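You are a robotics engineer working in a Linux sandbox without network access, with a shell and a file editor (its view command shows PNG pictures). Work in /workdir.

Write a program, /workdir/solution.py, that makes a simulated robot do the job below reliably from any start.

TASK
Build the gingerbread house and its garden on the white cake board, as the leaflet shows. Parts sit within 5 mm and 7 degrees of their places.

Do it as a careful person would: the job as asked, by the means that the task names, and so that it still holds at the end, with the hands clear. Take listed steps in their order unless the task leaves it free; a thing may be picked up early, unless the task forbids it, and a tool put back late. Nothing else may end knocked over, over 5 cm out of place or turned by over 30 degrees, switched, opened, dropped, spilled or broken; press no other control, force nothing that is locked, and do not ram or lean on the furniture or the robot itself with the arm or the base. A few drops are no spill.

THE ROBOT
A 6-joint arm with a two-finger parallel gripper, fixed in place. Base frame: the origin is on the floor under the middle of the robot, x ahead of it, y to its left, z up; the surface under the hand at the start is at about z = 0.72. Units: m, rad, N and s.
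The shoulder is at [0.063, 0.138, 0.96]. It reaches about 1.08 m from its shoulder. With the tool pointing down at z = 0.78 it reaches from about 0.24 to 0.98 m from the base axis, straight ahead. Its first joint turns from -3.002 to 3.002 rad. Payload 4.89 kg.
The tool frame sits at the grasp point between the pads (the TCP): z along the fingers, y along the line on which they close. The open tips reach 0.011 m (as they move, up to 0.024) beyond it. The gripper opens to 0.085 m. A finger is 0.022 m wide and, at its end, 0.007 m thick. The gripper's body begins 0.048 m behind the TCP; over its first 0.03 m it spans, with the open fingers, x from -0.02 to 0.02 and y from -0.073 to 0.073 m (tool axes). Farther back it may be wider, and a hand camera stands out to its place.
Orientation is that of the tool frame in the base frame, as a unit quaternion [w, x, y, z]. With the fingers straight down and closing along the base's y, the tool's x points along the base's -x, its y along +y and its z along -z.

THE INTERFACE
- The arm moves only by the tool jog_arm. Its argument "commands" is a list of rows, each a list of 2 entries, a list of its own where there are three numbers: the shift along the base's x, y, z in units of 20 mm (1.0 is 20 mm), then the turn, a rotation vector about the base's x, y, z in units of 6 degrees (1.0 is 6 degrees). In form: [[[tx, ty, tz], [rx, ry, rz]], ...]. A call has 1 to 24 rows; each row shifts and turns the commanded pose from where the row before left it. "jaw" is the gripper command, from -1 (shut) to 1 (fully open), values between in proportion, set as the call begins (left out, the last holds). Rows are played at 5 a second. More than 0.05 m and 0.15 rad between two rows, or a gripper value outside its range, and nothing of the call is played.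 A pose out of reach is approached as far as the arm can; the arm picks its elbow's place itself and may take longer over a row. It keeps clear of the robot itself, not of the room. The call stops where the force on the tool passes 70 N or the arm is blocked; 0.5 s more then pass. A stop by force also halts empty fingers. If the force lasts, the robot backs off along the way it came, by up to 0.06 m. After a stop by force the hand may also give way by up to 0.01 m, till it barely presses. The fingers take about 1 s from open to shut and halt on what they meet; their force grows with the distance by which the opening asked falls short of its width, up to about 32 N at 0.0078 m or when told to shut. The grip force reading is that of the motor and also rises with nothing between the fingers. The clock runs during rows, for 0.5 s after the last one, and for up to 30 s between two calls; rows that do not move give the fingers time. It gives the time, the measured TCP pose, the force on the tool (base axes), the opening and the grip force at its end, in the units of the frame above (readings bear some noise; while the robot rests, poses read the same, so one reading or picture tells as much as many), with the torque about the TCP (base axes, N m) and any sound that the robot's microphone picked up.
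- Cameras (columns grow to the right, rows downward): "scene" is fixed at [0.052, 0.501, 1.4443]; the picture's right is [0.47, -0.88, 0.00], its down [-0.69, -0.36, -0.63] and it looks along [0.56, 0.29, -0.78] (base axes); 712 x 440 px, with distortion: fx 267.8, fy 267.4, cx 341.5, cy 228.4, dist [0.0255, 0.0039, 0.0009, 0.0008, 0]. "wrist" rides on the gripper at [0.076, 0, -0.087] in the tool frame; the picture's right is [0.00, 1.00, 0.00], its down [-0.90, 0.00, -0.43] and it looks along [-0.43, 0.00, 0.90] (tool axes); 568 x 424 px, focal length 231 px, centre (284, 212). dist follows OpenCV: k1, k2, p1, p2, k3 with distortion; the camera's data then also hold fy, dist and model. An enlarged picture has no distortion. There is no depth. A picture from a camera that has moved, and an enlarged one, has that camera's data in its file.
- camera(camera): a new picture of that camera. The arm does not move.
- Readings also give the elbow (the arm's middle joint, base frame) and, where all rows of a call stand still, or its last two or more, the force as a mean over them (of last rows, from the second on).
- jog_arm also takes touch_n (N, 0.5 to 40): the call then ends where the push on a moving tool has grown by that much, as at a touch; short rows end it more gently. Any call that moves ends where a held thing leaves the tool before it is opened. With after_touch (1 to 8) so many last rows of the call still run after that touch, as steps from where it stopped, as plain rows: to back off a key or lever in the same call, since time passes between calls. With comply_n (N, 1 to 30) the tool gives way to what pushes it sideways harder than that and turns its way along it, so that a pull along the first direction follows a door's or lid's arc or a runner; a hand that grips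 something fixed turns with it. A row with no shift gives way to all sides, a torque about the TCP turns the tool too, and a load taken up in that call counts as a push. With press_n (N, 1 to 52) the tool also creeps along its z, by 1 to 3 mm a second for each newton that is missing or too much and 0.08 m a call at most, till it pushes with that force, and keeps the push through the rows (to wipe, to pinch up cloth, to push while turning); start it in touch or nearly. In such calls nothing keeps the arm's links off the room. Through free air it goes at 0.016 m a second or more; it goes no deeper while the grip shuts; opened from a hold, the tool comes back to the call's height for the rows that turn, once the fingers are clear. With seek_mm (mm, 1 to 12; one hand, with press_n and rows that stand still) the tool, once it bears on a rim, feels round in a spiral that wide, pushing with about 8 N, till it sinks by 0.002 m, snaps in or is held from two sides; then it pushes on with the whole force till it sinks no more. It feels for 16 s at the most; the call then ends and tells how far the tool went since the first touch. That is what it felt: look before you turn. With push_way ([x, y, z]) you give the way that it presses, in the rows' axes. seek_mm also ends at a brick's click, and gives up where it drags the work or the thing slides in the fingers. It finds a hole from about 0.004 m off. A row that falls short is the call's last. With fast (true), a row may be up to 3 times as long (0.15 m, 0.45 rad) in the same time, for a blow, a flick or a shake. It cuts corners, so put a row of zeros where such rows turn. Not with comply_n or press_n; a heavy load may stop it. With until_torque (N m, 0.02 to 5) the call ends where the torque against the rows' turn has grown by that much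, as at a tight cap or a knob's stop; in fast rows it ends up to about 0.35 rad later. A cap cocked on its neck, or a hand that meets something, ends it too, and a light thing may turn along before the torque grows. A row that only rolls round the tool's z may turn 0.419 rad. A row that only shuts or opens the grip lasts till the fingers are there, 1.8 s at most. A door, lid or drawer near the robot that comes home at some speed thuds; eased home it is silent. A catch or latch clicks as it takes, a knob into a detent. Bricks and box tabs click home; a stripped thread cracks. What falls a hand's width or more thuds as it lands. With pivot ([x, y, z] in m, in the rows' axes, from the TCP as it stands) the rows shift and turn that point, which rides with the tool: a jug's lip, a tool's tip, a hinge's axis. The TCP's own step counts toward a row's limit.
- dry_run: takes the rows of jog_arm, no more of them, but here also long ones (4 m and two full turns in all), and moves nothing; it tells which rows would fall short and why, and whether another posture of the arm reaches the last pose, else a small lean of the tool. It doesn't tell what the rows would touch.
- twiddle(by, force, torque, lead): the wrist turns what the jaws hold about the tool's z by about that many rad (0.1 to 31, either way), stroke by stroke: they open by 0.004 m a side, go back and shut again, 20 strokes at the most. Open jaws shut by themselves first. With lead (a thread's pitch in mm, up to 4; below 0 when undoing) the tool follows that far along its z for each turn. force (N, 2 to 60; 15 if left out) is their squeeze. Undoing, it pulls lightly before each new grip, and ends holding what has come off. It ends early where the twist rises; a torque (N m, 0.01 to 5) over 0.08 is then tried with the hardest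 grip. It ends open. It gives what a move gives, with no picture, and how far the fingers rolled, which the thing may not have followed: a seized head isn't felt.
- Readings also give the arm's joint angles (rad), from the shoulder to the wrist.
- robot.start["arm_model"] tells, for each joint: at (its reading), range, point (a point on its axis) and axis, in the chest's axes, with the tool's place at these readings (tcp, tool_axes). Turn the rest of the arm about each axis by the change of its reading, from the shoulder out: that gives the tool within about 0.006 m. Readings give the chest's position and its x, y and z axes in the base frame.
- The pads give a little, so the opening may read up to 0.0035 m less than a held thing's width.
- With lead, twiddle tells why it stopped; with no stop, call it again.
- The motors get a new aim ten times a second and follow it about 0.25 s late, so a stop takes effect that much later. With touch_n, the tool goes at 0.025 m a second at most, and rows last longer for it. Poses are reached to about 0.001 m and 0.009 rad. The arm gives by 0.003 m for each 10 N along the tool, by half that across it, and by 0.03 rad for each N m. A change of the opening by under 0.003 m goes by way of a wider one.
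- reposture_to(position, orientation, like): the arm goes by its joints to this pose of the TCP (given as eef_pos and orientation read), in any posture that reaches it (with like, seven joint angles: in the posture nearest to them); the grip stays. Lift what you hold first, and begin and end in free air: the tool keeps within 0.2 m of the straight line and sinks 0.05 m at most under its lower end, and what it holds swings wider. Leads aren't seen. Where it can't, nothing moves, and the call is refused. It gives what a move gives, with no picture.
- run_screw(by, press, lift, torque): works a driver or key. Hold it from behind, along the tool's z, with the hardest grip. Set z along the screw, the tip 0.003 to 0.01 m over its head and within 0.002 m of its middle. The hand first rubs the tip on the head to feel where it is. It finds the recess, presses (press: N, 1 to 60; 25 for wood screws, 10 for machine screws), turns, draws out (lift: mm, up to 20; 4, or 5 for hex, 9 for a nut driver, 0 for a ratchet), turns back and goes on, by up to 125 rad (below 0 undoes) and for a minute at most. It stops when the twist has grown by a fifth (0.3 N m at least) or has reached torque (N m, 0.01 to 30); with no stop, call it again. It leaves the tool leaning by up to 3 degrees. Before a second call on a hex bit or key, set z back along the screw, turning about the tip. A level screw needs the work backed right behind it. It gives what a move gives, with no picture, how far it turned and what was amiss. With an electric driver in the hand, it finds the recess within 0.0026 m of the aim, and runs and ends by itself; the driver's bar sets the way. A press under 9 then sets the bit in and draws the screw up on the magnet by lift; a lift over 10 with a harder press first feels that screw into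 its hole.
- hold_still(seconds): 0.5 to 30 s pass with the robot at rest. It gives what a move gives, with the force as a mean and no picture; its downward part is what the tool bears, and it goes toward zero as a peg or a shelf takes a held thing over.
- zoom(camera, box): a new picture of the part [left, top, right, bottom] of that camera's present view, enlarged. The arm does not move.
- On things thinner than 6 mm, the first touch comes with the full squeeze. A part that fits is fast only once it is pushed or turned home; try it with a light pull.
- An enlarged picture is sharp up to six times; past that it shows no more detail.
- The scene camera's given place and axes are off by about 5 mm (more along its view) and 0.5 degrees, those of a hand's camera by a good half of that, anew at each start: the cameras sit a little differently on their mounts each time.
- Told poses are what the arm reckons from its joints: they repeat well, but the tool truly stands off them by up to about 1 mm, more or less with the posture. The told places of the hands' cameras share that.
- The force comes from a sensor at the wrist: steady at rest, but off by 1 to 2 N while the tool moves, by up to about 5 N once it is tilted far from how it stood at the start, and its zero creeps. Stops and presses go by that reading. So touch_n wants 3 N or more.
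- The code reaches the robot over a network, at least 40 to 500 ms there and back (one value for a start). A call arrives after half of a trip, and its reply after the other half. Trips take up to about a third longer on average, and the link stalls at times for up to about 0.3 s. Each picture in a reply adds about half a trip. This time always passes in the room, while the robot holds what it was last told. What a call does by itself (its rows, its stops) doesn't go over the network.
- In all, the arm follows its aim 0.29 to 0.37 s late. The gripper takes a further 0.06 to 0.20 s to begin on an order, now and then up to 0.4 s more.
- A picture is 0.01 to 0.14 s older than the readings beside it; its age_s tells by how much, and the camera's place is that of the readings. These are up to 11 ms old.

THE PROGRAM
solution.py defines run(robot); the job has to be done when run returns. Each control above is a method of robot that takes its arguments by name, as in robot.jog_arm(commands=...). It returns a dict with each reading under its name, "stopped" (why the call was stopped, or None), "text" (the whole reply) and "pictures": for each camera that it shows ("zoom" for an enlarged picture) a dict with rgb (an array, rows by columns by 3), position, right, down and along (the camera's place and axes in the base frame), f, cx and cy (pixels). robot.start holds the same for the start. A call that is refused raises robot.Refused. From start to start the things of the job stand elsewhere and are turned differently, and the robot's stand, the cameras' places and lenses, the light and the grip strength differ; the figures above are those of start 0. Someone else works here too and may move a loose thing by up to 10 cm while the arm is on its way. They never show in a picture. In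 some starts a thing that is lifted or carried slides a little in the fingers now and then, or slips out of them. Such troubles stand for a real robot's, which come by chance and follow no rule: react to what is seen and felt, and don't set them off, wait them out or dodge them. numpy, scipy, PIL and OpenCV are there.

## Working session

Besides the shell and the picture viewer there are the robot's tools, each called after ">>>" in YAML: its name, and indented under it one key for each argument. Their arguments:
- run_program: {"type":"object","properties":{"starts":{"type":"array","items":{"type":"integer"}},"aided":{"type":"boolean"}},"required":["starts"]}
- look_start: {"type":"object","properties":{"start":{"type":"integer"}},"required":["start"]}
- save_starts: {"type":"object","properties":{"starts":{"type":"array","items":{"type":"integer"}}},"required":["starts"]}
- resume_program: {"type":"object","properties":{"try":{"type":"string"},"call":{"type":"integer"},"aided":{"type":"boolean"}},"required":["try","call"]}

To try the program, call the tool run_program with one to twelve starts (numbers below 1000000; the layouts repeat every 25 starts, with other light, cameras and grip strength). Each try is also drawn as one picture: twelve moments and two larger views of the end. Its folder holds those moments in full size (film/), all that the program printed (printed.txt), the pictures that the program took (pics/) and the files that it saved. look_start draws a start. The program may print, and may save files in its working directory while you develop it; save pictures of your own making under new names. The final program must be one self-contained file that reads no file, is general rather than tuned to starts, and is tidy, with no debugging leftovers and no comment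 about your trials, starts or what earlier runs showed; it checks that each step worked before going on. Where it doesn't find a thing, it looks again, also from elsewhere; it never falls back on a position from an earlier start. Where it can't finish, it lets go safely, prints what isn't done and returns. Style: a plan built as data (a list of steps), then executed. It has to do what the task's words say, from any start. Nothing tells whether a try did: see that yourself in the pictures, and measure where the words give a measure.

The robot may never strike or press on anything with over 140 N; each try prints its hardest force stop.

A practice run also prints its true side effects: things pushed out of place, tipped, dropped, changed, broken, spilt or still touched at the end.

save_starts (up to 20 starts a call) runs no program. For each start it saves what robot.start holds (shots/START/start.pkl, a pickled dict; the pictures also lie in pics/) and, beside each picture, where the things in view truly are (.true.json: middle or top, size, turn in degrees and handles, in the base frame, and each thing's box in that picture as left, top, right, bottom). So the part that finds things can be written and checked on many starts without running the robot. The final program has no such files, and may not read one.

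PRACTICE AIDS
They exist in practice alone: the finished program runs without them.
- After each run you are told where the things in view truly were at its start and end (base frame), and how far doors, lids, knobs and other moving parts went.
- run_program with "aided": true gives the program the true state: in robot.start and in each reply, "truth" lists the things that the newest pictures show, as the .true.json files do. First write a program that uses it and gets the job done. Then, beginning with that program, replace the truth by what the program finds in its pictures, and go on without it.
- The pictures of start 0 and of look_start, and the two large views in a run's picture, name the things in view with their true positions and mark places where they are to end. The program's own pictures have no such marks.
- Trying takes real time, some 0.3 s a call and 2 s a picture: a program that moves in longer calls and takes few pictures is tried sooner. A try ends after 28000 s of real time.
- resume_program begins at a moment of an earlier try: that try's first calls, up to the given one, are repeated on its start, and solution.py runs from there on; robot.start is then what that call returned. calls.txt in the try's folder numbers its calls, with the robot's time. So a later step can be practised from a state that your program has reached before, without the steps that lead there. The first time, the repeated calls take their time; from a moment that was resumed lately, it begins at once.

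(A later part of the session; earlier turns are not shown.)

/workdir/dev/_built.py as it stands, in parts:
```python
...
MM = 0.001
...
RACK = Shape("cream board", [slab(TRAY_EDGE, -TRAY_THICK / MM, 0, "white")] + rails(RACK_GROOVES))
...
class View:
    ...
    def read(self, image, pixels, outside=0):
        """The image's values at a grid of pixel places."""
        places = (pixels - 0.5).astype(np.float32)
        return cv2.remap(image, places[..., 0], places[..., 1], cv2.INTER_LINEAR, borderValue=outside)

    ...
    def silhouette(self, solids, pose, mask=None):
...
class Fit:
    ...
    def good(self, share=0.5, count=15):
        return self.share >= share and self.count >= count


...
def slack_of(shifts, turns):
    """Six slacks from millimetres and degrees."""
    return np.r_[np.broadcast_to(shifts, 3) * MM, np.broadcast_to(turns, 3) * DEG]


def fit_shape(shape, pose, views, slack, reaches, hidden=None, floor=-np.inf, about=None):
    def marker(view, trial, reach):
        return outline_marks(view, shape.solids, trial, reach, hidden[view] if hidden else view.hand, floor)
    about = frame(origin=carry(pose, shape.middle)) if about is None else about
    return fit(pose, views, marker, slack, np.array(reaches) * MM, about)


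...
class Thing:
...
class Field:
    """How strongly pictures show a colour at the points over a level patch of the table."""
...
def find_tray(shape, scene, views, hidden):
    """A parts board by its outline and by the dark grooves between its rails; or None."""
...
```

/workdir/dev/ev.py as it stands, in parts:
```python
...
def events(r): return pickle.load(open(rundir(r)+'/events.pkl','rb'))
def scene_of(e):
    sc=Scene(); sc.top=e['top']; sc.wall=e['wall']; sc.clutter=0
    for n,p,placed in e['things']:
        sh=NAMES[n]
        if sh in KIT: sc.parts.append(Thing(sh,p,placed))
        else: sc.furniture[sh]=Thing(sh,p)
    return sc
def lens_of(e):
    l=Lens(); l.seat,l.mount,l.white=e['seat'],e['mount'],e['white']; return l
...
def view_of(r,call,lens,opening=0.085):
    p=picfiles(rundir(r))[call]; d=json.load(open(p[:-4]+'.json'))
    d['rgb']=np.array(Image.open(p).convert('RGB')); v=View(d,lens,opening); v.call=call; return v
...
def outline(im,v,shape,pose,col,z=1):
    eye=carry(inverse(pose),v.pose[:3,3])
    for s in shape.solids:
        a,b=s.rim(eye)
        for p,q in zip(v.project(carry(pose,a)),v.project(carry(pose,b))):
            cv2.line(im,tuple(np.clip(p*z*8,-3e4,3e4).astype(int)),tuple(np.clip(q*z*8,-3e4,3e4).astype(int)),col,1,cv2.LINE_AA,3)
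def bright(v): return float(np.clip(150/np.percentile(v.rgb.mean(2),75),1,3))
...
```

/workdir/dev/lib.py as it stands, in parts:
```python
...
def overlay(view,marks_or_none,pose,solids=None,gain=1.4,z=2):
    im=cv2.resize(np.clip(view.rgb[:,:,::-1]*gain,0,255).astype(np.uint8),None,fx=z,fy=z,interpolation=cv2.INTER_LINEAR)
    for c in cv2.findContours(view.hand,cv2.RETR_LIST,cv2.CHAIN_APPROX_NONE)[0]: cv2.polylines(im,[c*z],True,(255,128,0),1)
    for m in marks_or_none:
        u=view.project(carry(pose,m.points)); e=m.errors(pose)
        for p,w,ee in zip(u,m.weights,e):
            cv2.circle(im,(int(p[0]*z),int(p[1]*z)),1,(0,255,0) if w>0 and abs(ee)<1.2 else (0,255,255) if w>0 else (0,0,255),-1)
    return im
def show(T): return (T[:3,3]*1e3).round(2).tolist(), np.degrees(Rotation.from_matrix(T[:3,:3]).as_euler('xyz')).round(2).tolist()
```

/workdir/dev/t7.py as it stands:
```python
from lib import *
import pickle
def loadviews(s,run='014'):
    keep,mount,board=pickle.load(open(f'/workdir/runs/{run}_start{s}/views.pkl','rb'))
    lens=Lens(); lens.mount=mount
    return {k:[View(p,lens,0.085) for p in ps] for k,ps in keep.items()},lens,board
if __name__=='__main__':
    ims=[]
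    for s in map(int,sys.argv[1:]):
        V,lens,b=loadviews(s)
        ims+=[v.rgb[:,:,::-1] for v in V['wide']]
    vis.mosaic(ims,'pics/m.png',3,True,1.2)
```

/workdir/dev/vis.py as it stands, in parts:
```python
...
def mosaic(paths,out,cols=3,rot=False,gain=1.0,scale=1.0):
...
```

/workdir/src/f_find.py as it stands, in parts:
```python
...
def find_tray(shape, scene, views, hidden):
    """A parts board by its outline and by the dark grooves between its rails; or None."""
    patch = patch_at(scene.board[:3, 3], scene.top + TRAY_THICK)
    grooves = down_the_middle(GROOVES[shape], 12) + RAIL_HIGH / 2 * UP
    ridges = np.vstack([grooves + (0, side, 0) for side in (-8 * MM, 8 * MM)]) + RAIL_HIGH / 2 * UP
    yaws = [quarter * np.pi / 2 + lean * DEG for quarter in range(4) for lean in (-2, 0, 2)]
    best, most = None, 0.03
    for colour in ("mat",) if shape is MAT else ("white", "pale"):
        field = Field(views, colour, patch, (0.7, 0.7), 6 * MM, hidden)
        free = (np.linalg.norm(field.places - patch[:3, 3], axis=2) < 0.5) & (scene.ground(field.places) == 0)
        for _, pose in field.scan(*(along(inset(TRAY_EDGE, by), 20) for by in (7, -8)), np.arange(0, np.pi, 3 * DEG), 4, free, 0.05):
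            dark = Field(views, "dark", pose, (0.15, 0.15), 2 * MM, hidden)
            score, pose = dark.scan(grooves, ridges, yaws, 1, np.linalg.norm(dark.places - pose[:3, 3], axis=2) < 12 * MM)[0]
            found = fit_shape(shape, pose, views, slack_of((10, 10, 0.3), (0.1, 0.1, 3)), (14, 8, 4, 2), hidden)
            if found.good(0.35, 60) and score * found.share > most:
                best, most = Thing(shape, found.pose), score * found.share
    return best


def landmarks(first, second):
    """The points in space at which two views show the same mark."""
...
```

>>> run_program:
  starts: [300,325,400,500,525]

```text
start 300: the program ran to its end; ended at 963 s after 717 calls; force stops 0; side effects: gb roof0 broken; gb chimney broken; picture: runs/022_start300/film.png
truly, at the start (base frame, m): slotted cake board middle [0.48, 0.476, 0.729], turned -43.0 degrees; gingerbread gable middle [0.235, 0.709, 0.781], turned -45.0 degrees; gingerbread wall middle [0.172, 0.665, 0.759], turned -45.0 degrees; gingerbread roof middle [0.622, 0.259, 0.738], turned -45.0 degrees; gingerbread fence middle [0.13, 0.615, 0.751], turned -45.0 degrees; tree biscuit foot middle [0.333, 0.609, 0.762], turned -45.0 degrees; tree biscuit tip middle [0.672, 0.365, 0.766], turned -45.0 degrees; pink lollipop middle [0.837, 0.357, 0.727], turned -18.0 degrees; gingerbread gable middle [0.288, 0.762, 0.781], turned -45.0 degrees; gingerbread wall middle [0.257, 0.58, 0.759], turned -45.0 degrees; gingerbread roof middle [0.702, 0.18, 0.738], turned -45.0 degrees; gingerbread fence middle [0.208, 0.537, 0.751], turned -45.0 degrees; tree biscuit foot middle [0.387, 0.662, 0.762], turned -45.0 degrees; tree biscuit tip middle [0.73, 0.307, 0.766], turned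 -45.0 degrees; pink lollipop middle [0.812, 0.093, 0.727], turned -56.0 degrees; gingerbread chimney middle [0.879, 0.298, 0.741], turned 143.0 degrees
truly, at the end (base frame, m): slotted cake board middle [0.48, 0.476, 0.729], turned -43.0 degrees; gingerbread gable middle [0.234, 0.708, 0.781], turned -45.0 degrees; gingerbread wall middle [0.172, 0.664, 0.759], turned -46.0 degrees; gingerbread roof middle [-8.132, -3.889, -59.991], turned -45.0 degrees; gingerbread fence middle [0.129, 0.615, 0.751], turned -44.0 degrees; tree biscuit foot middle [0.333, 0.608, 0.762], turned -45.0 degrees; tree biscuit tip middle [0.671, 0.365, 0.766], turned -45.0 degrees; pink lollipop middle [0.837, 0.357, 0.727], turned -18.0 degrees; gingerbread gable middle [0.287, 0.761, 0.781], turned -45.0 degrees; gingerbread wall middle [0.257, 0.579, 0.759], turned -46.0 degrees; gingerbread roof middle [0.702, 0.18, 0.738], turned -45.0 degrees; gingerbread fence middle [0.207, 0.537, 0.751], turned -45.0 degrees; tree biscuit foot middle [0.386, 0.662, 0.763], turned -44.0 degrees; tree biscuit tip middle [0.73, 0.307, 0.766], turned -45.0 degrees; pink lollipop middle [0.812, 0.093, 0.727], turned -56.0 degrees; gingerbread chimney middle [-16.617, 4.596, -59.979], turned 143.0 degrees

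start 325: the program ran to its end; ended at 1047 s after 717 calls; force stops 0; side effects: gb roof0 broken; picture: runs/022_start325/film.png
truly, at the start (base frame, m): slotted cake board middle [0.48, 0.476, 0.729], turned -43.0 degrees; gingerbread gable middle [0.235, 0.709, 0.781], turned -45.0 degrees; gingerbread wall middle [0.172, 0.665, 0.759], turned -45.0 degrees; gingerbread roof middle [0.622, 0.259, 0.738], turned -45.0 degrees; gingerbread fence middle [0.13, 0.615, 0.751], turned -45.0 degrees; tree biscuit foot middle [0.333, 0.609, 0.762], turned -45.0 degrees; tree biscuit tip middle [0.672, 0.365, 0.766], turned -45.0 degrees; pink lollipop middle [0.837, 0.357, 0.727], turned -18.0 degrees; gingerbread gable middle [0.288, 0.762, 0.781], turned -45.0 degrees; gingerbread wall middle [0.257, 0.58, 0.759], turned -45.0 degrees; gingerbread roof middle [0.702, 0.18, 0.738], turned -45.0 degrees; gingerbread fence middle [0.208, 0.537, 0.751], turned -45.0 degrees; tree biscuit foot middle [0.387, 0.662, 0.762], turned -45.0 degrees; tree biscuit tip middle [0.73, 0.307, 0.766], turned -45.0 degrees; pink lollipop middle [0.812, 0.093, 0.727], turned -56.0 degrees; gingerbread chimney middle [0.879, 0.298, 0.741], turned 143.0 degrees
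truly, at the end (base frame, m): slotted cake board middle [0.48, 0.476, 0.729], turned -43.0 degrees; gingerbread gable middle [0.234, 0.708, 0.781], turned -45.0 degrees; gingerbread wall middle [0.172, 0.665, 0.759], turned -45.0 degrees; gingerbread roof middle [-8.132, -3.889, -59.991], turned -45.0 degrees; gingerbread fence middle [0.129, 0.615, 0.751], turned -46.0 degrees; tree biscuit foot middle [0.333, 0.609, 0.762], turned -45.0 degrees; tree biscuit tip middle [0.671, 0.365, 0.766], turned -45.0 degrees; pink lollipop middle [0.837, 0.357, 0.727], turned -18.0 degrees; gingerbread gable middle [0.288, 0.761, 0.781], turned -46.0 degrees; gingerbread wall middle [0.256, 0.579, 0.759], turned -45.0 degrees; gingerbread roof middle [0.702, 0.18, 0.738], turned -45.0 degrees; gingerbread fence middle [0.207, 0.537, 0.751], turned -45.0 degrees; tree biscuit foot middle [0.386, 0.661, 0.763], turned -44.0 degrees; tree biscuit tip middle [0.73, 0.307, 0.766], turned -45.0 degrees; pink lollipop middle [0.812, 0.093, 0.727], turned -56.0 degrees; gingerbread chimney middle [0.879, 0.298, 0.741], turned 143.0 degrees

start 400: the program ran to its end; ended at 1139 s after 717 calls; force stops 0; side effects: gb roof0 broken; picture: runs/022_start400/film.png
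truly, at the start (base frame, m): slotted cake board middle [0.48, 0.476, 0.729], turned -43.0 degrees; gingerbread gable middle [0.235, 0.709, 0.781], turned -45.0 degrees; gingerbread wall middle [0.172, 0.665, 0.759], turned -45.0 degrees; gingerbread roof middle [0.622, 0.259, 0.738], turned -45.0 degrees; gingerbread fence middle [0.13, 0.615, 0.751], turned -45.0 degrees; tree biscuit foot middle [0.333, 0.609, 0.762], turned -45.0 degrees; tree biscuit tip middle [0.672, 0.365, 0.766], turned -45.0 degrees; pink lollipop middle [0.837, 0.357, 0.727], turned -18.0 degrees; gingerbread gable middle [0.288, 0.762, 0.781], turned -45.0 degrees; gingerbread wall middle [0.257, 0.58, 0.759], turned -45.0 degrees; gingerbread roof middle [0.702, 0.18, 0.738], turned -45.0 degrees; gingerbread fence middle [0.208, 0.537, 0.751], turned -45.0 degrees; tree biscuit foot middle [0.387, 0.662, 0.762], turned -45.0 degrees; tree biscuit tip middle [0.73, 0.307, 0.766], turned -45.0 degrees; pink lollipop middle [0.812, 0.093, 0.727], turned -56.0 degrees; gingerbread chimney middle [0.879, 0.298, 0.741], turned 143.0 degrees
truly, at the end (base frame, m): slotted cake board middle [0.48, 0.476, 0.729], turned -43.0 degrees; gingerbread gable middle [0.234, 0.707, 0.781], turned -45.0 degrees; gingerbread wall middle [0.171, 0.664, 0.759], turned -45.0 degrees; gingerbread roof middle [-8.132, -3.889, -59.991], turned -45.0 degrees; gingerbread fence middle [0.129, 0.615, 0.751], turned -46.0 degrees; tree biscuit foot middle [0.333, 0.609, 0.762], turned -45.0 degrees; tree biscuit tip middle [0.672, 0.364, 0.766], turned -45.0 degrees; pink lollipop middle [0.837, 0.357, 0.727], turned -18.0 degrees; gingerbread gable middle [0.287, 0.761, 0.781], turned -45.0 degrees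; gingerbread wall middle [0.256, 0.579, 0.759], turned -45.0 degrees; gingerbread roof middle [0.702, 0.18, 0.738], turned -45.0 degrees; gingerbread fence middle [0.206, 0.537, 0.751], turned -45.0 degrees; tree biscuit foot middle [0.385, 0.662, 0.763], turned -45.0 degrees; tree biscuit tip middle [0.73, 0.307, 0.766], turned -46.0 degrees; pink lollipop middle [0.812, 0.093, 0.727], turned -56.0 degrees; gingerbread chimney middle [0.879, 0.298, 0.741], turned 143.0 degrees

start 500: the program ran to its end; ended at 1100 s after 718 calls; force stops 0; side effects: none; picture: runs/022_start500/film.png
truly, at the start (base frame, m): slotted cake board middle [0.48, 0.476, 0.729], turned -43.0 degrees; gingerbread gable middle [0.235, 0.709, 0.781], turned -45.0 degrees; gingerbread wall middle [0.172, 0.665, 0.759], turned -45.0 degrees; gingerbread roof middle [0.622, 0.259, 0.738], turned -45.0 degrees; gingerbread fence middle [0.13, 0.615, 0.751], turned -45.0 degrees; tree biscuit foot middle [0.333, 0.609, 0.762], turned -45.0 degrees; tree biscuit tip middle [0.672, 0.365, 0.766], turned -45.0 degrees; pink lollipop middle [0.837, 0.357, 0.727], turned -18.0 degrees; gingerbread gable middle [0.288, 0.762, 0.781], turned -45.0 degrees; gingerbread wall middle [0.257, 0.58, 0.759], turned -45.0 degrees; gingerbread roof middle [0.702, 0.18, 0.738], turned -45.0 degrees; gingerbread fence middle [0.208, 0.537, 0.751], turned -45.0 degrees; tree biscuit foot middle [0.387, 0.662, 0.762], turned -45.0 degrees; tree biscuit tip middle [0.73, 0.307, 0.766], turned -45.0 degrees; pink lollipop middle [0.812, 0.093, 0.727], turned -56.0 degrees; gingerbread chimney middle [0.879, 0.298, 0.741], turned 143.0 degrees
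truly, at the end (base frame, m): slotted cake board middle [0.48, 0.476, 0.729], turned -43.0 degrees; gingerbread gable middle [0.234, 0.708, 0.781], turned -46.0 degrees; gingerbread wall middle [0.172, 0.664, 0.759], turned -45.0 degrees; gingerbread roof middle [0.587, 0.21, 0.738], turned -44.0 degrees; gingerbread fence middle [0.129, 0.615, 0.751], turned -45.0 degrees; tree biscuit foot middle [0.333, 0.608, 0.762], turned -46.0 degrees; tree biscuit tip middle [0.672, 0.364, 0.766], turned -45.0 degrees; pink lollipop middle [0.837, 0.357, 0.727], turned -18.0 degrees; gingerbread gable middle [0.287, 0.761, 0.781], turned -45.0 degrees; gingerbread wall middle [0.256, 0.579, 0.759], turned -46.0 degrees; gingerbread roof middle [0.702, 0.18, 0.738], turned -45.0 degrees; gingerbread fence middle [0.207, 0.537, 0.751], turned -44.0 degrees; tree biscuit foot middle [0.386, 0.661, 0.763], turned -45.0 degrees; tree biscuit tip middle [0.73, 0.307, 0.766], turned -45.0 degrees; pink lollipop middle [0.812, 0.093, 0.727], turned -56.0 degrees; gingerbread chimney middle [0.879, 0.298, 0.741], turned 143.0 degrees

start 525: the program ran to its end; ended at 1008 s after 717 calls; force stops 0; side effects: gb chimney broken; picture: runs/022_start525/film.png
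truly, at the start (base frame, m): slotted cake board middle [0.48, 0.476, 0.729], turned -43.0 degrees; gingerbread gable middle [0.235, 0.709, 0.781], turned -45.0 degrees; gingerbread wall middle [0.172, 0.665, 0.759], turned -45.0 degrees; gingerbread roof middle [0.622, 0.259, 0.738], turned -45.0 degrees; gingerbread fence middle [0.13, 0.615, 0.751], turned -45.0 degrees; tree biscuit foot middle [0.333, 0.609, 0.762], turned -45.0 degrees; tree biscuit tip middle [0.672, 0.365, 0.766], turned -45.0 degrees; pink lollipop middle [0.837, 0.357, 0.727], turned -18.0 degrees; gingerbread gable middle [0.288, 0.762, 0.781], turned -45.0 degrees; gingerbread wall middle [0.257, 0.58, 0.759], turned -45.0 degrees; gingerbread roof middle [0.702, 0.18, 0.738], turned -45.0 degrees; gingerbread fence middle [0.208, 0.537, 0.751], turned -45.0 degrees; tree biscuit foot middle [0.387, 0.662, 0.762], turned -45.0 degrees; tree biscuit tip middle [0.73, 0.307, 0.766], turned -45.0 degrees; pink lollipop middle [0.812, 0.093, 0.727], turned -56.0 degrees; gingerbread chimney middle [0.879, 0.298, 0.741], turned 143.0 degrees
truly, at the end (base frame, m): slotted cake board middle [0.48, 0.476, 0.729], turned -43.0 degrees; gingerbread gable middle [0.234, 0.707, 0.781], turned -45.0 degrees; gingerbread wall middle [0.171, 0.664, 0.759], turned -46.0 degrees; gingerbread roof middle [0.621, 0.258, 0.738], turned -45.0 degrees; tree biscuit tip middle [0.672, 0.364, 0.766], turned -45.0 degrees; pink lollipop middle [0.837, 0.357, 0.727], turned -18.0 degrees; gingerbread gable middle [0.287, 0.76, 0.781], turned -45.0 degrees; gingerbread roof middle [0.702, 0.18, 0.738], turned -45.0 degrees; tree biscuit tip middle [0.73, 0.306, 0.766], turned -45.0 degrees; pink lollipop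 middle [0.812, 0.093, 0.727], turned -56.0 degrees; gingerbread chimney middle [-16.617, 4.596, -59.979], turned 143.0 degrees; red gumdrop middle [0.959, 0.139, 0.73], turned -47.0 degrees; yellow gumdrop middle [0.683, -0.019, 0.73], turned -57.0 degrees; orange gumdrop middle [0.869, 0.246, 0.729], turned 83.0 degrees; purple gumdrop middle [0.771, 0.002, 0.73], turned 3.0 degrees; pink biscuit board middle [0.665, 0.223, 0.731], turned -45.0 degrees
```

```bash
cd /workdir && for d in runs/022_*; do echo $d; grep '^#' $d/log.txt | tr '\n' ';'; echo; awk '!/^#/{n++; s[n]=$6; if($7==1)print} END{asort(s); print n, s[1], s[int(n/2)], s[n]}' $d/log.txt 2>/dev/null || awk '!/^#/{n++; if($7==1)print; if($6>m)m=$6} END{print n,m}' $d/log.txt; done
```

```text
runs/022_start300
#max 35.3;# knob 16.5 18.0 0.3 X;# knob 15.5 16.0 0.0 ;# knob 14.7 14.7 0.4 ;# knob 14.2 14.0 0.0 ;# gum 16.5 17.5 1.4 ;# gum 15.5 16.8 8.1 ;# gum 14.7 16.8 11.8 ;# gum 14.2 16.8 11.9 ;# chim 20.7 22.5 11.1 ;# chim 20.2 22.5 13.0 ;# chim 19.5 22.7 16.3 ;# chim 18.7 16.0 0.0 X;#end real 866.5169413089752 sim 962.8;
90 7.2 8.3 9.1
runs/022_start325
#max 34.7;# knob 16.5 16.4 0.1 X;# knob 15.5 16.1 0.0 ;# knob 14.7 14.7 0.0 ;# knob 14.2 14.0 0.1 ;# gum 16.5 17.1 1.3 ;# gum 15.5 16.8 9.4 ;# gum 14.7 16.8 9.8 ;# gum 14.2 16.4 12.1 ;# chim 20.7 22.4 11.6 ;# chim 20.2 22.7 12.4 ;# chim 19.5 22.4 15.7 ;# chim 18.7 22.4 21.6 ;#end real 956.2583680152893 sim 1046.9;
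90 7.6 8.5 9.2
runs/022_start400
#max 18.5;# knob 16.5 16.8 0.0 X;# knob 15.5 16.0 0.0 ;# knob 14.7 15.6 1.7 ;# knob 14.2 15.6 3.2 ;# gum 16.5 17.7 0.9 ;# gum 15.5 17.2 5.4 ;# gum 14.7 17.2 5.6 ;# gum 14.2 16.8 8.4 ;# chim 20.7 22.4 6.9 ;# chim 20.2 22.4 7.3 ;# chim 19.5 22.4 9.1 ;# chim 18.7 22.4 11.1 ;#end real 1028.688562631607 sim 1138.4;
90 3.6 4.5 5.6
runs/022_start500
#max 20.6;# knob 16.5 16.8 0.0 ;# knob 15.5 15.8 0.1 ;# knob 14.7 14.9 0.0 ;# knob 14.2 13.9 0.1 ;# gum 16.5 17.5 1.5 ;# gum 15.5 17.2 3.1 ;# gum 14.7 17.2 3.7 ;# gum 14.2 16.8 6.4 ;# chim 20.7 22.4 3.5 ;# chim 20.2 22.4 6.2 ;# chim 19.5 22.8 8.1 ;# chim 18.7 22.4 8.1 ;#end real 1019.5413634777069 sim 1100.2;
90 2.2 5.1 5.7
runs/022_start525
#max 33.2;# knob 16.5 17.5 2.0 ;# knob 15.5 17.5 10.5 ;# knob 14.7 17.5 11.1 ;# knob 14.2 17.5 16.2 ;# gum 16.5 16.8 0.1 ;# gum 15.5 16.1 0.2 ;# gum 14.7 14.7 0.2 ;# gum 14.2 14.0 0.0 ;# chim 20.7 22.4 8.8 ;# chim 20.2 22.4 9.0 ;# chim 19.5 22.4 15.5 ;# chim 18.7 17.5 0.0 X;#end real 944.6437418460846 sim 1007.7;
90 7.2 8.2 9.2
```

```bash
cd /workdir && cat dev/t8.py dev/lib.py dev/vis.py | head -90; ls runs; head -30 runs/015_start50/calls.txt; head -30 runs/015_start50/log.txt
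```

```text
from t7 import *
from t4 import draw,COUNTS
def prepare(s,verbose=True):
    V,lens,b=loadviews(s); t0=time.time()
    b=fit_board(b,V['wide'],slack_of(5,(1,1,3)),(3,1.5,1)).pose
    fits={v:fit_board(b,[v],slack_of(4,(0.5,0.5,1)),(5,3,1.5,0.7)) for v in V['cal']}
    B=calibrate(lens,{v:f.pose for v,f in fits.items()})
    sc=Scene(); sc.furniture[BOARD]=Thing(BOARD,B); sc.top=B[2,3]-BOARD_THICK; lens.white=white_of(B,V['wide']); sc.clutter=0
    W=V['wide']
    hid={v:v.silhouette(BOARD.solids,B,v.hand.copy()) for v in W}
    t=find_leaflet(sc,W)
    if t:
        sc.furniture[LEAFLET]=t
        for v in W: v.silhouette(LEAFLET.solids,t.pose,hid[v])
    out=[s]
    for sh in (MAT,RACK):
        t=find_tray(sh,sc,W,hid); out+=[sh.name,t and show(t.pose)[1][2]]
        if t:
            sc.furniture[sh]=t
            for v in W: v.silhouette(sh.solids,t.pose,hid[v])
    sc.wall=find_wall(sc,W,hid)
    patch=patch_at(B[:3,3],sc.top)@turn(0,0,-45*DEG)@shift(0.05,0.07,0)
    leads=search(sc,V['zoom'],patch,(.6,.36),3*MM,0.5)
    out+=['missing',[sh.name for sh in KIT if sc.missing(sh)],np.round(leads[:4],2).tolist()]
    if verbose: print(*out,round(time.time()-t0,1))
    return sc,V
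if __name__=='__main__':
    ims=[]
    for s in map(int,sys.argv[1:]):
        sc,V=prepare(s); pickle.dump(([(t.shape.name,t.pose) for t in list(sc.furniture.values())+sc.parts],sc.wall,sc.top),open(f'/workdir/dev/scene{s}.pkl','wb'))
        ims+=[draw(sc,V['wide'][1],2)[100:560,:1060]]
    vis.mosaic(ims,'pics/m.png',2,True,scale=0.7)
import glob,sys,os
sys.path.insert(0,'/workdir/dev')
_src=''.join(open(p).read() for p in sorted(glob.glob('/workdir/src/*.py')))
open('/workdir/dev/_built.py','w').write(_src)
from _built import *
import vis,json,time
def overlay(view,marks_or_none,pose,solids=None,gain=1.4,z=2):
    im=cv2.resize(np.clip(view.rgb[:,:,::-1]*gain,0,255).astype(np.uint8),None,fx=z,fy=z,interpolation=cv2.INTER_LINEAR)
    for c in cv2.findContours(view.hand,cv2.RETR_LIST,cv2.CHAIN_APPROX_NONE)[0]: cv2.polylines(im,[c*z],True,(255,128,0),1)
    for m in marks_or_none:
        u=view.project(carry(pose,m.points)); e=m.errors(pose)
        for p,w,ee in zip(u,m.weights,e):
            cv2.circle(im,(int(p[0]*z),int(p[1]*z)),1,(0,255,0) if w>0 and abs(ee)<1.2 else (0,255,255) if w>0 else (0,0,255),-1)
    return im
def show(T): return (T[:3,3]*1e3).round(2).tolist(), np.degrees(Rotation.from_matrix(T[:3,:3]).as_euler('xyz')).round(2).tolist()
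import json,numpy as np,cv2,glob,os
def load(path):
    d=json.load(open(path.replace('.png','.json')))
    for k in ('position','right','down','along'): d[k]=np.array(d[k],float)
    d['rgb']=cv2.imread(path)[:,:,::-1].copy()
    return d
def mosaic(paths,out,cols=3,rot=False,gain=1.0,scale=1.0):
    ims=[cv2.imread(p) if isinstance(p,str) else p for p in paths]
    if rot: ims=[cv2.rotate(i,cv2.ROTATE_180) for i in ims]
    if scale!=1: ims=[cv2.resize(i,None,fx=scale,fy=scale,interpolation=cv2.INTER_CUBIC if scale>1 else cv2.INTER_AREA) for i in ims]
    h=max(i.shape[0] for i in ims); w=max(i.shape[1] for i in ims)
    rows=(len(ims)+cols-1)//cols
    W=np.zeros((rows*h,cols*w,3),np.uint8)
    for k,i in enumerate(ims):
        W[(k//cols)*h:(k//cols)*h+i.shape[0],(k%cols)*w:(k%cols)*w+i.shape[1]]=np.clip(i*float(gain),0,255)
    cv2.imwrite(out,W)
def proj(d,P):
    q=np.asarray(P)-d['position']; z=q@d['along']
    return np.stack([d['cx']+d['f']*(q@d['right'])/z, d['cy']+d['f']*(q@d['down'])/z],-1)
def rectify(d,o,ex,ey,xr,yr,res,off=-0.5):
    xs=np.arange(xr[0],xr[1],res); ys=np.arange(yr[1],yr[0],-res)
    P=o+xs[None,:,None]*ex+ys[:,None,None]*ey
    uv=(proj(d,P)+off).astype(np.float32)
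    return cv2.remap(d['rgb'][:,:,::-1],uv[...,0],uv[...,1],cv2.INTER_CUBIC)
def grid(im,xr,yr,res,step=0.01):
    im=im.copy(); g=im.copy()
    for x in np.arange(np.ceil(xr[0]/step)*step,xr[1],step):
        c=int(round((x-xr[0])/res)); cv2.line(g,(c,0),(c,im.shape[0]),(0,255,255),1); cv2.putText(im,'%d'%round(x*1e3),(c+1,12),0,0.4,(0,0,255),1)
    for y in np.arange(np.ceil(yr[0]/step)*step,yr[1],step):
        c=int(round((yr[1]-y)/res)); cv2.line(g,(0,c),(im.shape[1],c),(0,255,255),1); cv2.putText(im,'%d'%round(y*1e3),(0,c-1),0,0.4,(0,0,255),1)
    return cv2.addWeighted(im,0.7,g,0.3,0)
from scipy.spatial.transform import Rotation as Rot
H0=np.array([-2.74,1.34,-2.04,1.58,2.87,1.59])/1e3
def corrected(p,h=H0):
    v=load(p); R=np.c_[v['right'],v['down'],v['along']]
    v['position']=v['position']+R@h[:3]; R=R@Rot.from_rotvec(h[3:]).as_matrix()
    v['right'],v['down'],v['along']=R.T
    return v
002_start1
004_start0
005_start0
006_start0
007_start0
008_start25
008_start26
008_start27
008_start28
008_start29
008_start30
008_start31
008_start32
008_start33
009_start0
010_start0
011_start0
012_start0
013_start0
014_start34
014_start37
014_start39
014_start42
014_start43
014_start44
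014_start45
014_start47
015_start50
016_start100
016_start50
016_start75
017_start125
017_start50
018_start100
018_start150
018_start175
018_start200
018_start225
018_start50
019_start250
019_start275
019_start300
019_start325
019_start350
019_start375
019_start400
019_start425
019_start450
019_start475
020_start250
020_start300
020_start325
020_start350
020_start400
020_start475
021_start250
021_start300
021_start400
022_start300
022_start325
022_start400
022_start500
022_start525
1 3.6 s jog_arm
2 3.8 s camera
3 6.1 s jog_arm
4 6.3 s camera
5 8.5 s jog_arm
6 8.7 s camera
7 11.0 s jog_arm
8 11.2 s camera
9 15.7 s jog_arm
10 15.9 s zoom
11 18.3 s jog_arm
12 18.5 s zoom
13 21.0 s jog_arm
14 21.2 s zoom
15 23.7 s jog_arm
16 23.9 s zoom
17 26.4 s jog_arm
18 26.6 s zoom
19 31.7 s jog_arm
20 32.0 s zoom
21 34.3 s jog_arm
22 34.5 s zoom
23 37.6 s jog_arm
24 37.8 s zoom
25 40.1 s jog_arm
26 40.3 s zoom
27 42.2 s jog_arm
28 42.5 s zoom
29 44.7 s jog_arm
30 44.9 s zoom
   search_round c36 [293.0, 768.0, 773.0] 0.08 found [('gable', [288.0, 762.0, 780.0])] leads 0
   search_round c40 [394.0, 669.0, 752.0] 0.08 found [('tree foot', [387.0, 662.0, 761.0])] leads 0
   search_round c44 [872.0, 245.0, 731.0] 0.08 found [('orange gumdrop', [870.0, 245.0, 729.0])] leads 0
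SURVEY done c44 t81 cpu 19 seat [-0.0, 0.6, 1.2, 4.0, -0.5, 0.7] white [-0.11  0.08] missing [] wall ([879.3, 12.1, 719.5], [0.0, 0.0, -45.8])
     cake board [480.5, 475.0, 728.5] [0.0, 0.0, -42.5]
     leaflet [577.5, 714.7, 853.0] [-26.0, 0.0, -45.5]
     pink board [666.3, 223.3, 723.9] [-0.0, 0.0, -44.8]
     cream board [207.3, 613.8, 724.0] [-0.0, -0.0, -44.9]
     wall [257.6, 579.3, 758.4] [-0.0, 0.5, -44.8]
     wall [173.3, 664.5, 758.4] [0.3, -0.2, -44.7]
     tree tip [671.9, 363.6, 765.9] [0.0, -0.2, -45.4]
     tree tip [730.2, 306.0, 765.9] [-0.3, 0.1, 134.2]
     chimney [879.7, 297.5, 739.1] [-0.1, -0.5, -36.4]
     lollipop [792.2, 78.3, 730.6] [0.0, -85.8, 38.5]
     lollipop [830.2, 332.1, 731.1] [0.0, -85.8, 74.9]
     red gumdrop [959.3, 138.6, 729.5] [-0.1, -0.3, -44.8]
     yellow gumdrop [735.9, 50.7, 729.6] [0.0, -0.3, -44.9]
     fence [130.3, 614.6, 750.1] [0.5, -0.1, -45.2]
     roof [622.7, 258.1, 731.4] [-0.1, 0.0, -44.7]
     fence [208.0, 536.5, 750.4] [0.1, -0.2, -45.5]
     roof [702.2, 179.5, 731.6] [-0.2, -0.1, -44.7]
     purple gumdrop [772.2, 1.0, 729.2] [0.1, -0.0, -44.7]
     tree foot [334.0, 608.6, 762.0] [-0.0, 0.4, 132.4]
     gable [235.7, 708.6, 780.5] [0.2, 0.0, -44.9]
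     gable [287.7, 761.9, 779.5] [-0.1, -0.2, 134.9]
     tree foot [387.0, 661.8, 761.4] [-0.3, -0.0, 134.1]
     orange gumdrop [869.7, 245.0, 728.8] [0.0, -89.9, 4.0]
STEP back gable c44 t81
   refit c46 gable merit 0.94 share 0.99 n 73 moved [-0.3, -0.22, -0.02] [0.0, 0.4, 0.0]
   plan cpu 0.7 from [235.0, 708.0, 780.0] up 1.00 lean 0>0 cost 0.23 hold [-0.0, 0.0, 89.9] [180.0, 0.0, 0.0] 
```

```bash
cd /workdir/dev && cat > t18.py <<'E'
from ev import *
import _built as B
r=sys.argv[1]; E=events(r); e=E[0]; lens=lens_of(e); sc=scene_of(e); sc.parts=[]
W=[view_of(r,c,lens) for c in (4,6,8)]
full=dict(sc.furniture); del sc.furniture[RACK]
hid={v:v.hand.copy() for v in W}
for v in W:
    for t in sc.furniture.values(): v.silhouette(t.shape.solids,t.pose,hid[v])
old=B.fit_shape
def spy(shape,pose,*a,**k):
    f=old(shape,pose,*a,**k); print('   from',show(pose),'to',show(f.pose),'share %.2f n %d'%(f.share,f.count)); return f
B.fit_shape=spy
os_=B.Field.scan
def scan(self,*a,**k):
    r=os_(self,*a,**k); print('scan',[(round(float(s),3),(p[:2,3]*1e3).round().tolist()) for s,p in r]); return r
B.Field.scan=scan
t=find_tray(RACK,sc,W,hid); print(show(t.pose))
ims=[]
for v in W[:2]:
    im=overlay(v,[],np.eye(4),gain=bright(v),z=2); outline(im,v,RACK,t.pose,(255,0,255),2); ims.append(im)
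vis.mosaic(ims,'/workdir/pics/m.png',2,True,scale=0.8)
E
python3 t18.py 015_start50
```

```text
pictures 377 calls 2238
scan [(0.16, [212.0, 615.0]), (0.127, [86.0, 741.0]), (0.118, [296.0, 531.0]), (0.1, [326.0, 735.0])]
scan [(0.182, [201.0, 612.0])]
   from ([201.16, 612.17, 728.49], [0.0, 0.0, -45.0]) to ([207.32, 613.8, 728.46], [-0.0, -0.01, -44.85]) share 0.48 n 145
scan [(0.116, [82.0, 734.0])]
   from ([81.87, 734.16, 728.49], [0.0, 0.0, -46.0]) to ([76.71, 734.1, 728.49], [0.0, -0.0, -44.92]) share 0.17 n 39
scan [(0.132, [288.0, 523.0])]
   from ([287.99, 522.51, 728.49], [0.0, 0.0, -45.0]) to ([292.13, 528.97, 728.49], [-0.0, 0.0, -44.91]) share 0.31 n 77
scan [(0.068, [324.0, 746.0])]
   from ([323.65, 746.31, 728.49], [0.0, 0.0, 135.0]) to ([327.1, 735.7, 728.48], [-0.0, 0.0, 135.3]) share 0.47 n 86
scan [(0.154, [182.0, 567.0]), (0.139, [242.0, 633.0]), (0.137, [434.0, 357.0]), (0.112, [350.0, 423.0])]
scan [(0.105, [176.0, 562.0])]
   from ([175.64, 562.39, 728.49], [0.0, 0.0, 136.0]) to ([169.6, 575.78, 728.47], [0.0, 0.01, 135.06]) share 0.58 n 133
scan [(0.164, [242.0, 636.0])]
   from ([242.48, 635.82, 728.49], [0.0, 0.0, 135.0]) to ([234.53, 640.83, 728.45], [0.0, 0.01, 135.06]) share 0.50 n 141
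scan [(0.029, [437.0, 368.0])]
   from ([436.71, 368.44, 728.49], [0.0, 0.0, -132.0]) to ([443.4, 371.64, 728.49], [0.0, -0.0, -134.93]) share 0.69 n 111
scan [(0.045, [360.0, 425.0])]
   from ([360.29, 424.93, 728.49], [0.0, 0.0, 46.0]) to ([357.33, 420.84, 728.49], [0.0, 0.0, 45.84]) share 0.24 n 44
([207.32, 613.8, 728.46], [-0.0, -0.01, -44.85])
```

View /workdir/pics/m.png

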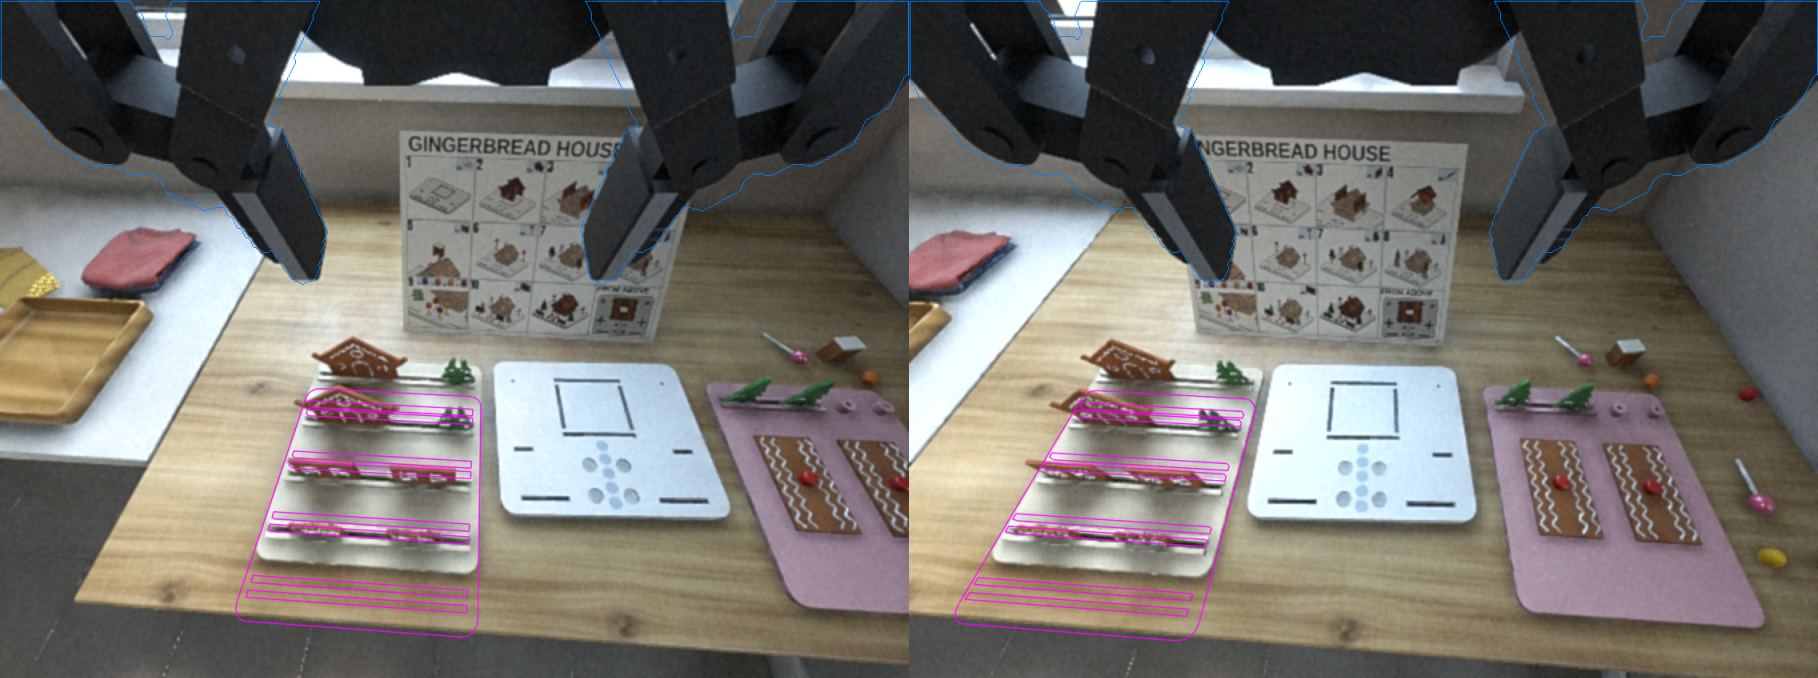

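```bash
cd /workdir && python3 - <<'E'
import re
p='src/f_find.py'; s=open(p).read()
old=s[s.index("            dark = Field(views, \"dark\", pose, (0.15, 0.15), 2 * MM, hidden)"):s.index("    return best\n\n\ndef landmarks")]
new='''            dark = Field(views, "dark", pose, (0.23, 0.23), 2 * MM, hidden)
            away = np.linalg.norm(dark.places - pose[:3, 3], axis=2)
            for score, pose in [peak for span in (0.012, 0.09) for peak in dark.scan(grooves, ridges, yaws, 1, away < span)]:
                found = fit_shape(shape, pose, views, slack_of((10, 10, 0.3), (0.1, 0.1, 3)), (14, 8, 4, 2), hidden)
                if found.good(0.35, 60) and score * found.share > most:
                    best, most = Thing(shape, found.pose), score * found.share
'''
open(p,'w').write(s.replace(old,new))
E
cd dev; time python3 t18.py 015_start50 | grep -v "^scan" ; cat t7.py
```

```text
pictures 377 calls 2238
   from ([201.16, 612.17, 728.49], [0.0, 0.0, -45.0]) to ([207.32, 613.8, 728.46], [-0.0, -0.01, -44.85]) share 0.48 n 145
   from ([256.32, 647.52, 728.49], [0.0, 0.0, -45.0]) to ([247.47, 653.87, 728.43], [-0.0, -0.01, -45.0]) share 0.72 n 196
   from ([81.87, 734.16, 728.49], [0.0, 0.0, -46.0]) to ([76.71, 734.1, 728.49], [0.0, -0.0, -44.92]) share 0.17 n 39
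   from ([127.67, 662.36, 728.49], [0.0, 0.0, 134.0]) to ([130.97, 665.47, 728.49], [-0.0, 0.0, 134.84]) share 0.20 n 53
   from ([287.99, 522.51, 728.49], [0.0, 0.0, -45.0]) to ([292.13, 528.97, 728.49], [-0.0, 0.0, -44.91]) share 0.31 n 77
   from ([283.75, 620.09, 728.49], [0.0, 0.0, -45.0]) to ([283.1, 617.72, 728.48], [-0.0, -0.0, -45.31]) share 0.49 n 107
   from ([323.65, 746.31, 728.49], [0.0, 0.0, 135.0]) to ([327.1, 735.7, 728.48], [-0.0, 0.0, 135.3]) share 0.47 n 86
   from ([292.53, 718.02, 728.49], [0.0, 0.0, -45.0]) to ([307.26, 719.25, 728.49], [-0.0, -0.0, -44.31]) share 0.38 n 80
   from ([175.64, 562.39, 728.49], [0.0, 0.0, 136.0]) to ([169.6, 575.78, 728.47], [0.0, 0.01, 135.06]) share 0.58 n 133
   from ([183.23, 606.69, 728.49], [0.0, 0.0, 136.0]) to ([193.93, 600.45, 728.45], [0.0, 0.01, 135.1]) share 0.36 n 108
   from ([242.48, 635.82, 728.49], [0.0, 0.0, 135.0]) to ([234.53, 640.83, 728.45], [0.0, 0.01, 135.06]) share 0.50 n 141
   from ([256.62, 647.14, 728.49], [0.0, 0.0, -45.0]) to ([247.47, 653.87, 728.43], [-0.0, -0.01, -44.99]) share 0.72 n 196
   from ([436.71, 368.44, 728.49], [0.0, 0.0, -132.0]) to ([443.4, 371.64, 728.49], [0.0, -0.0, -134.93]) share 0.69 n 111
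   from ([420.52, 434.15, 728.49], [0.0, 0.0, -42.0]) to ([419.94, 440.71, 728.49], [-0.0, 0.0, -44.48]) share 0.32 n 57
   from ([360.29, 424.93, 728.49], [0.0, 0.0, 46.0]) to ([357.33, 420.84, 728.49], [0.0, 0.0, 45.84]) share 0.24 n 44
   from ([419.31, 433.68, 728.49], [0.0, 0.0, -42.0]) to ([419.93, 440.46, 728.49], [-0.0, 0.0, -44.56]) share 0.37 n 65
([247.47, 653.87, 728.43], [-0.0, -0.01, -44.99])
from lib import *
import pickle
def loadviews(s,run='014'):
    keep,mount,board=pickle.load(open(f'/workdir/runs/{run}_start{s}/views.pkl','rb'))
    lens=Lens(); lens.mount=mount
    return {k:[View(p,lens,0.085) for p in ps] for k,ps in keep.items()},lens,board
if __name__=='__main__':
    ims=[]
    for s in map(int,sys.argv[1:]):
        V,lens,b=loadviews(s)
        ims+=[v.rgb[:,:,::-1] for v in V['wide']]
    vis.mosaic(ims,'pics/m.png',3,True,1.2)
real	0m2.318s
user	0m2.388s
sys	0m0.104s
```

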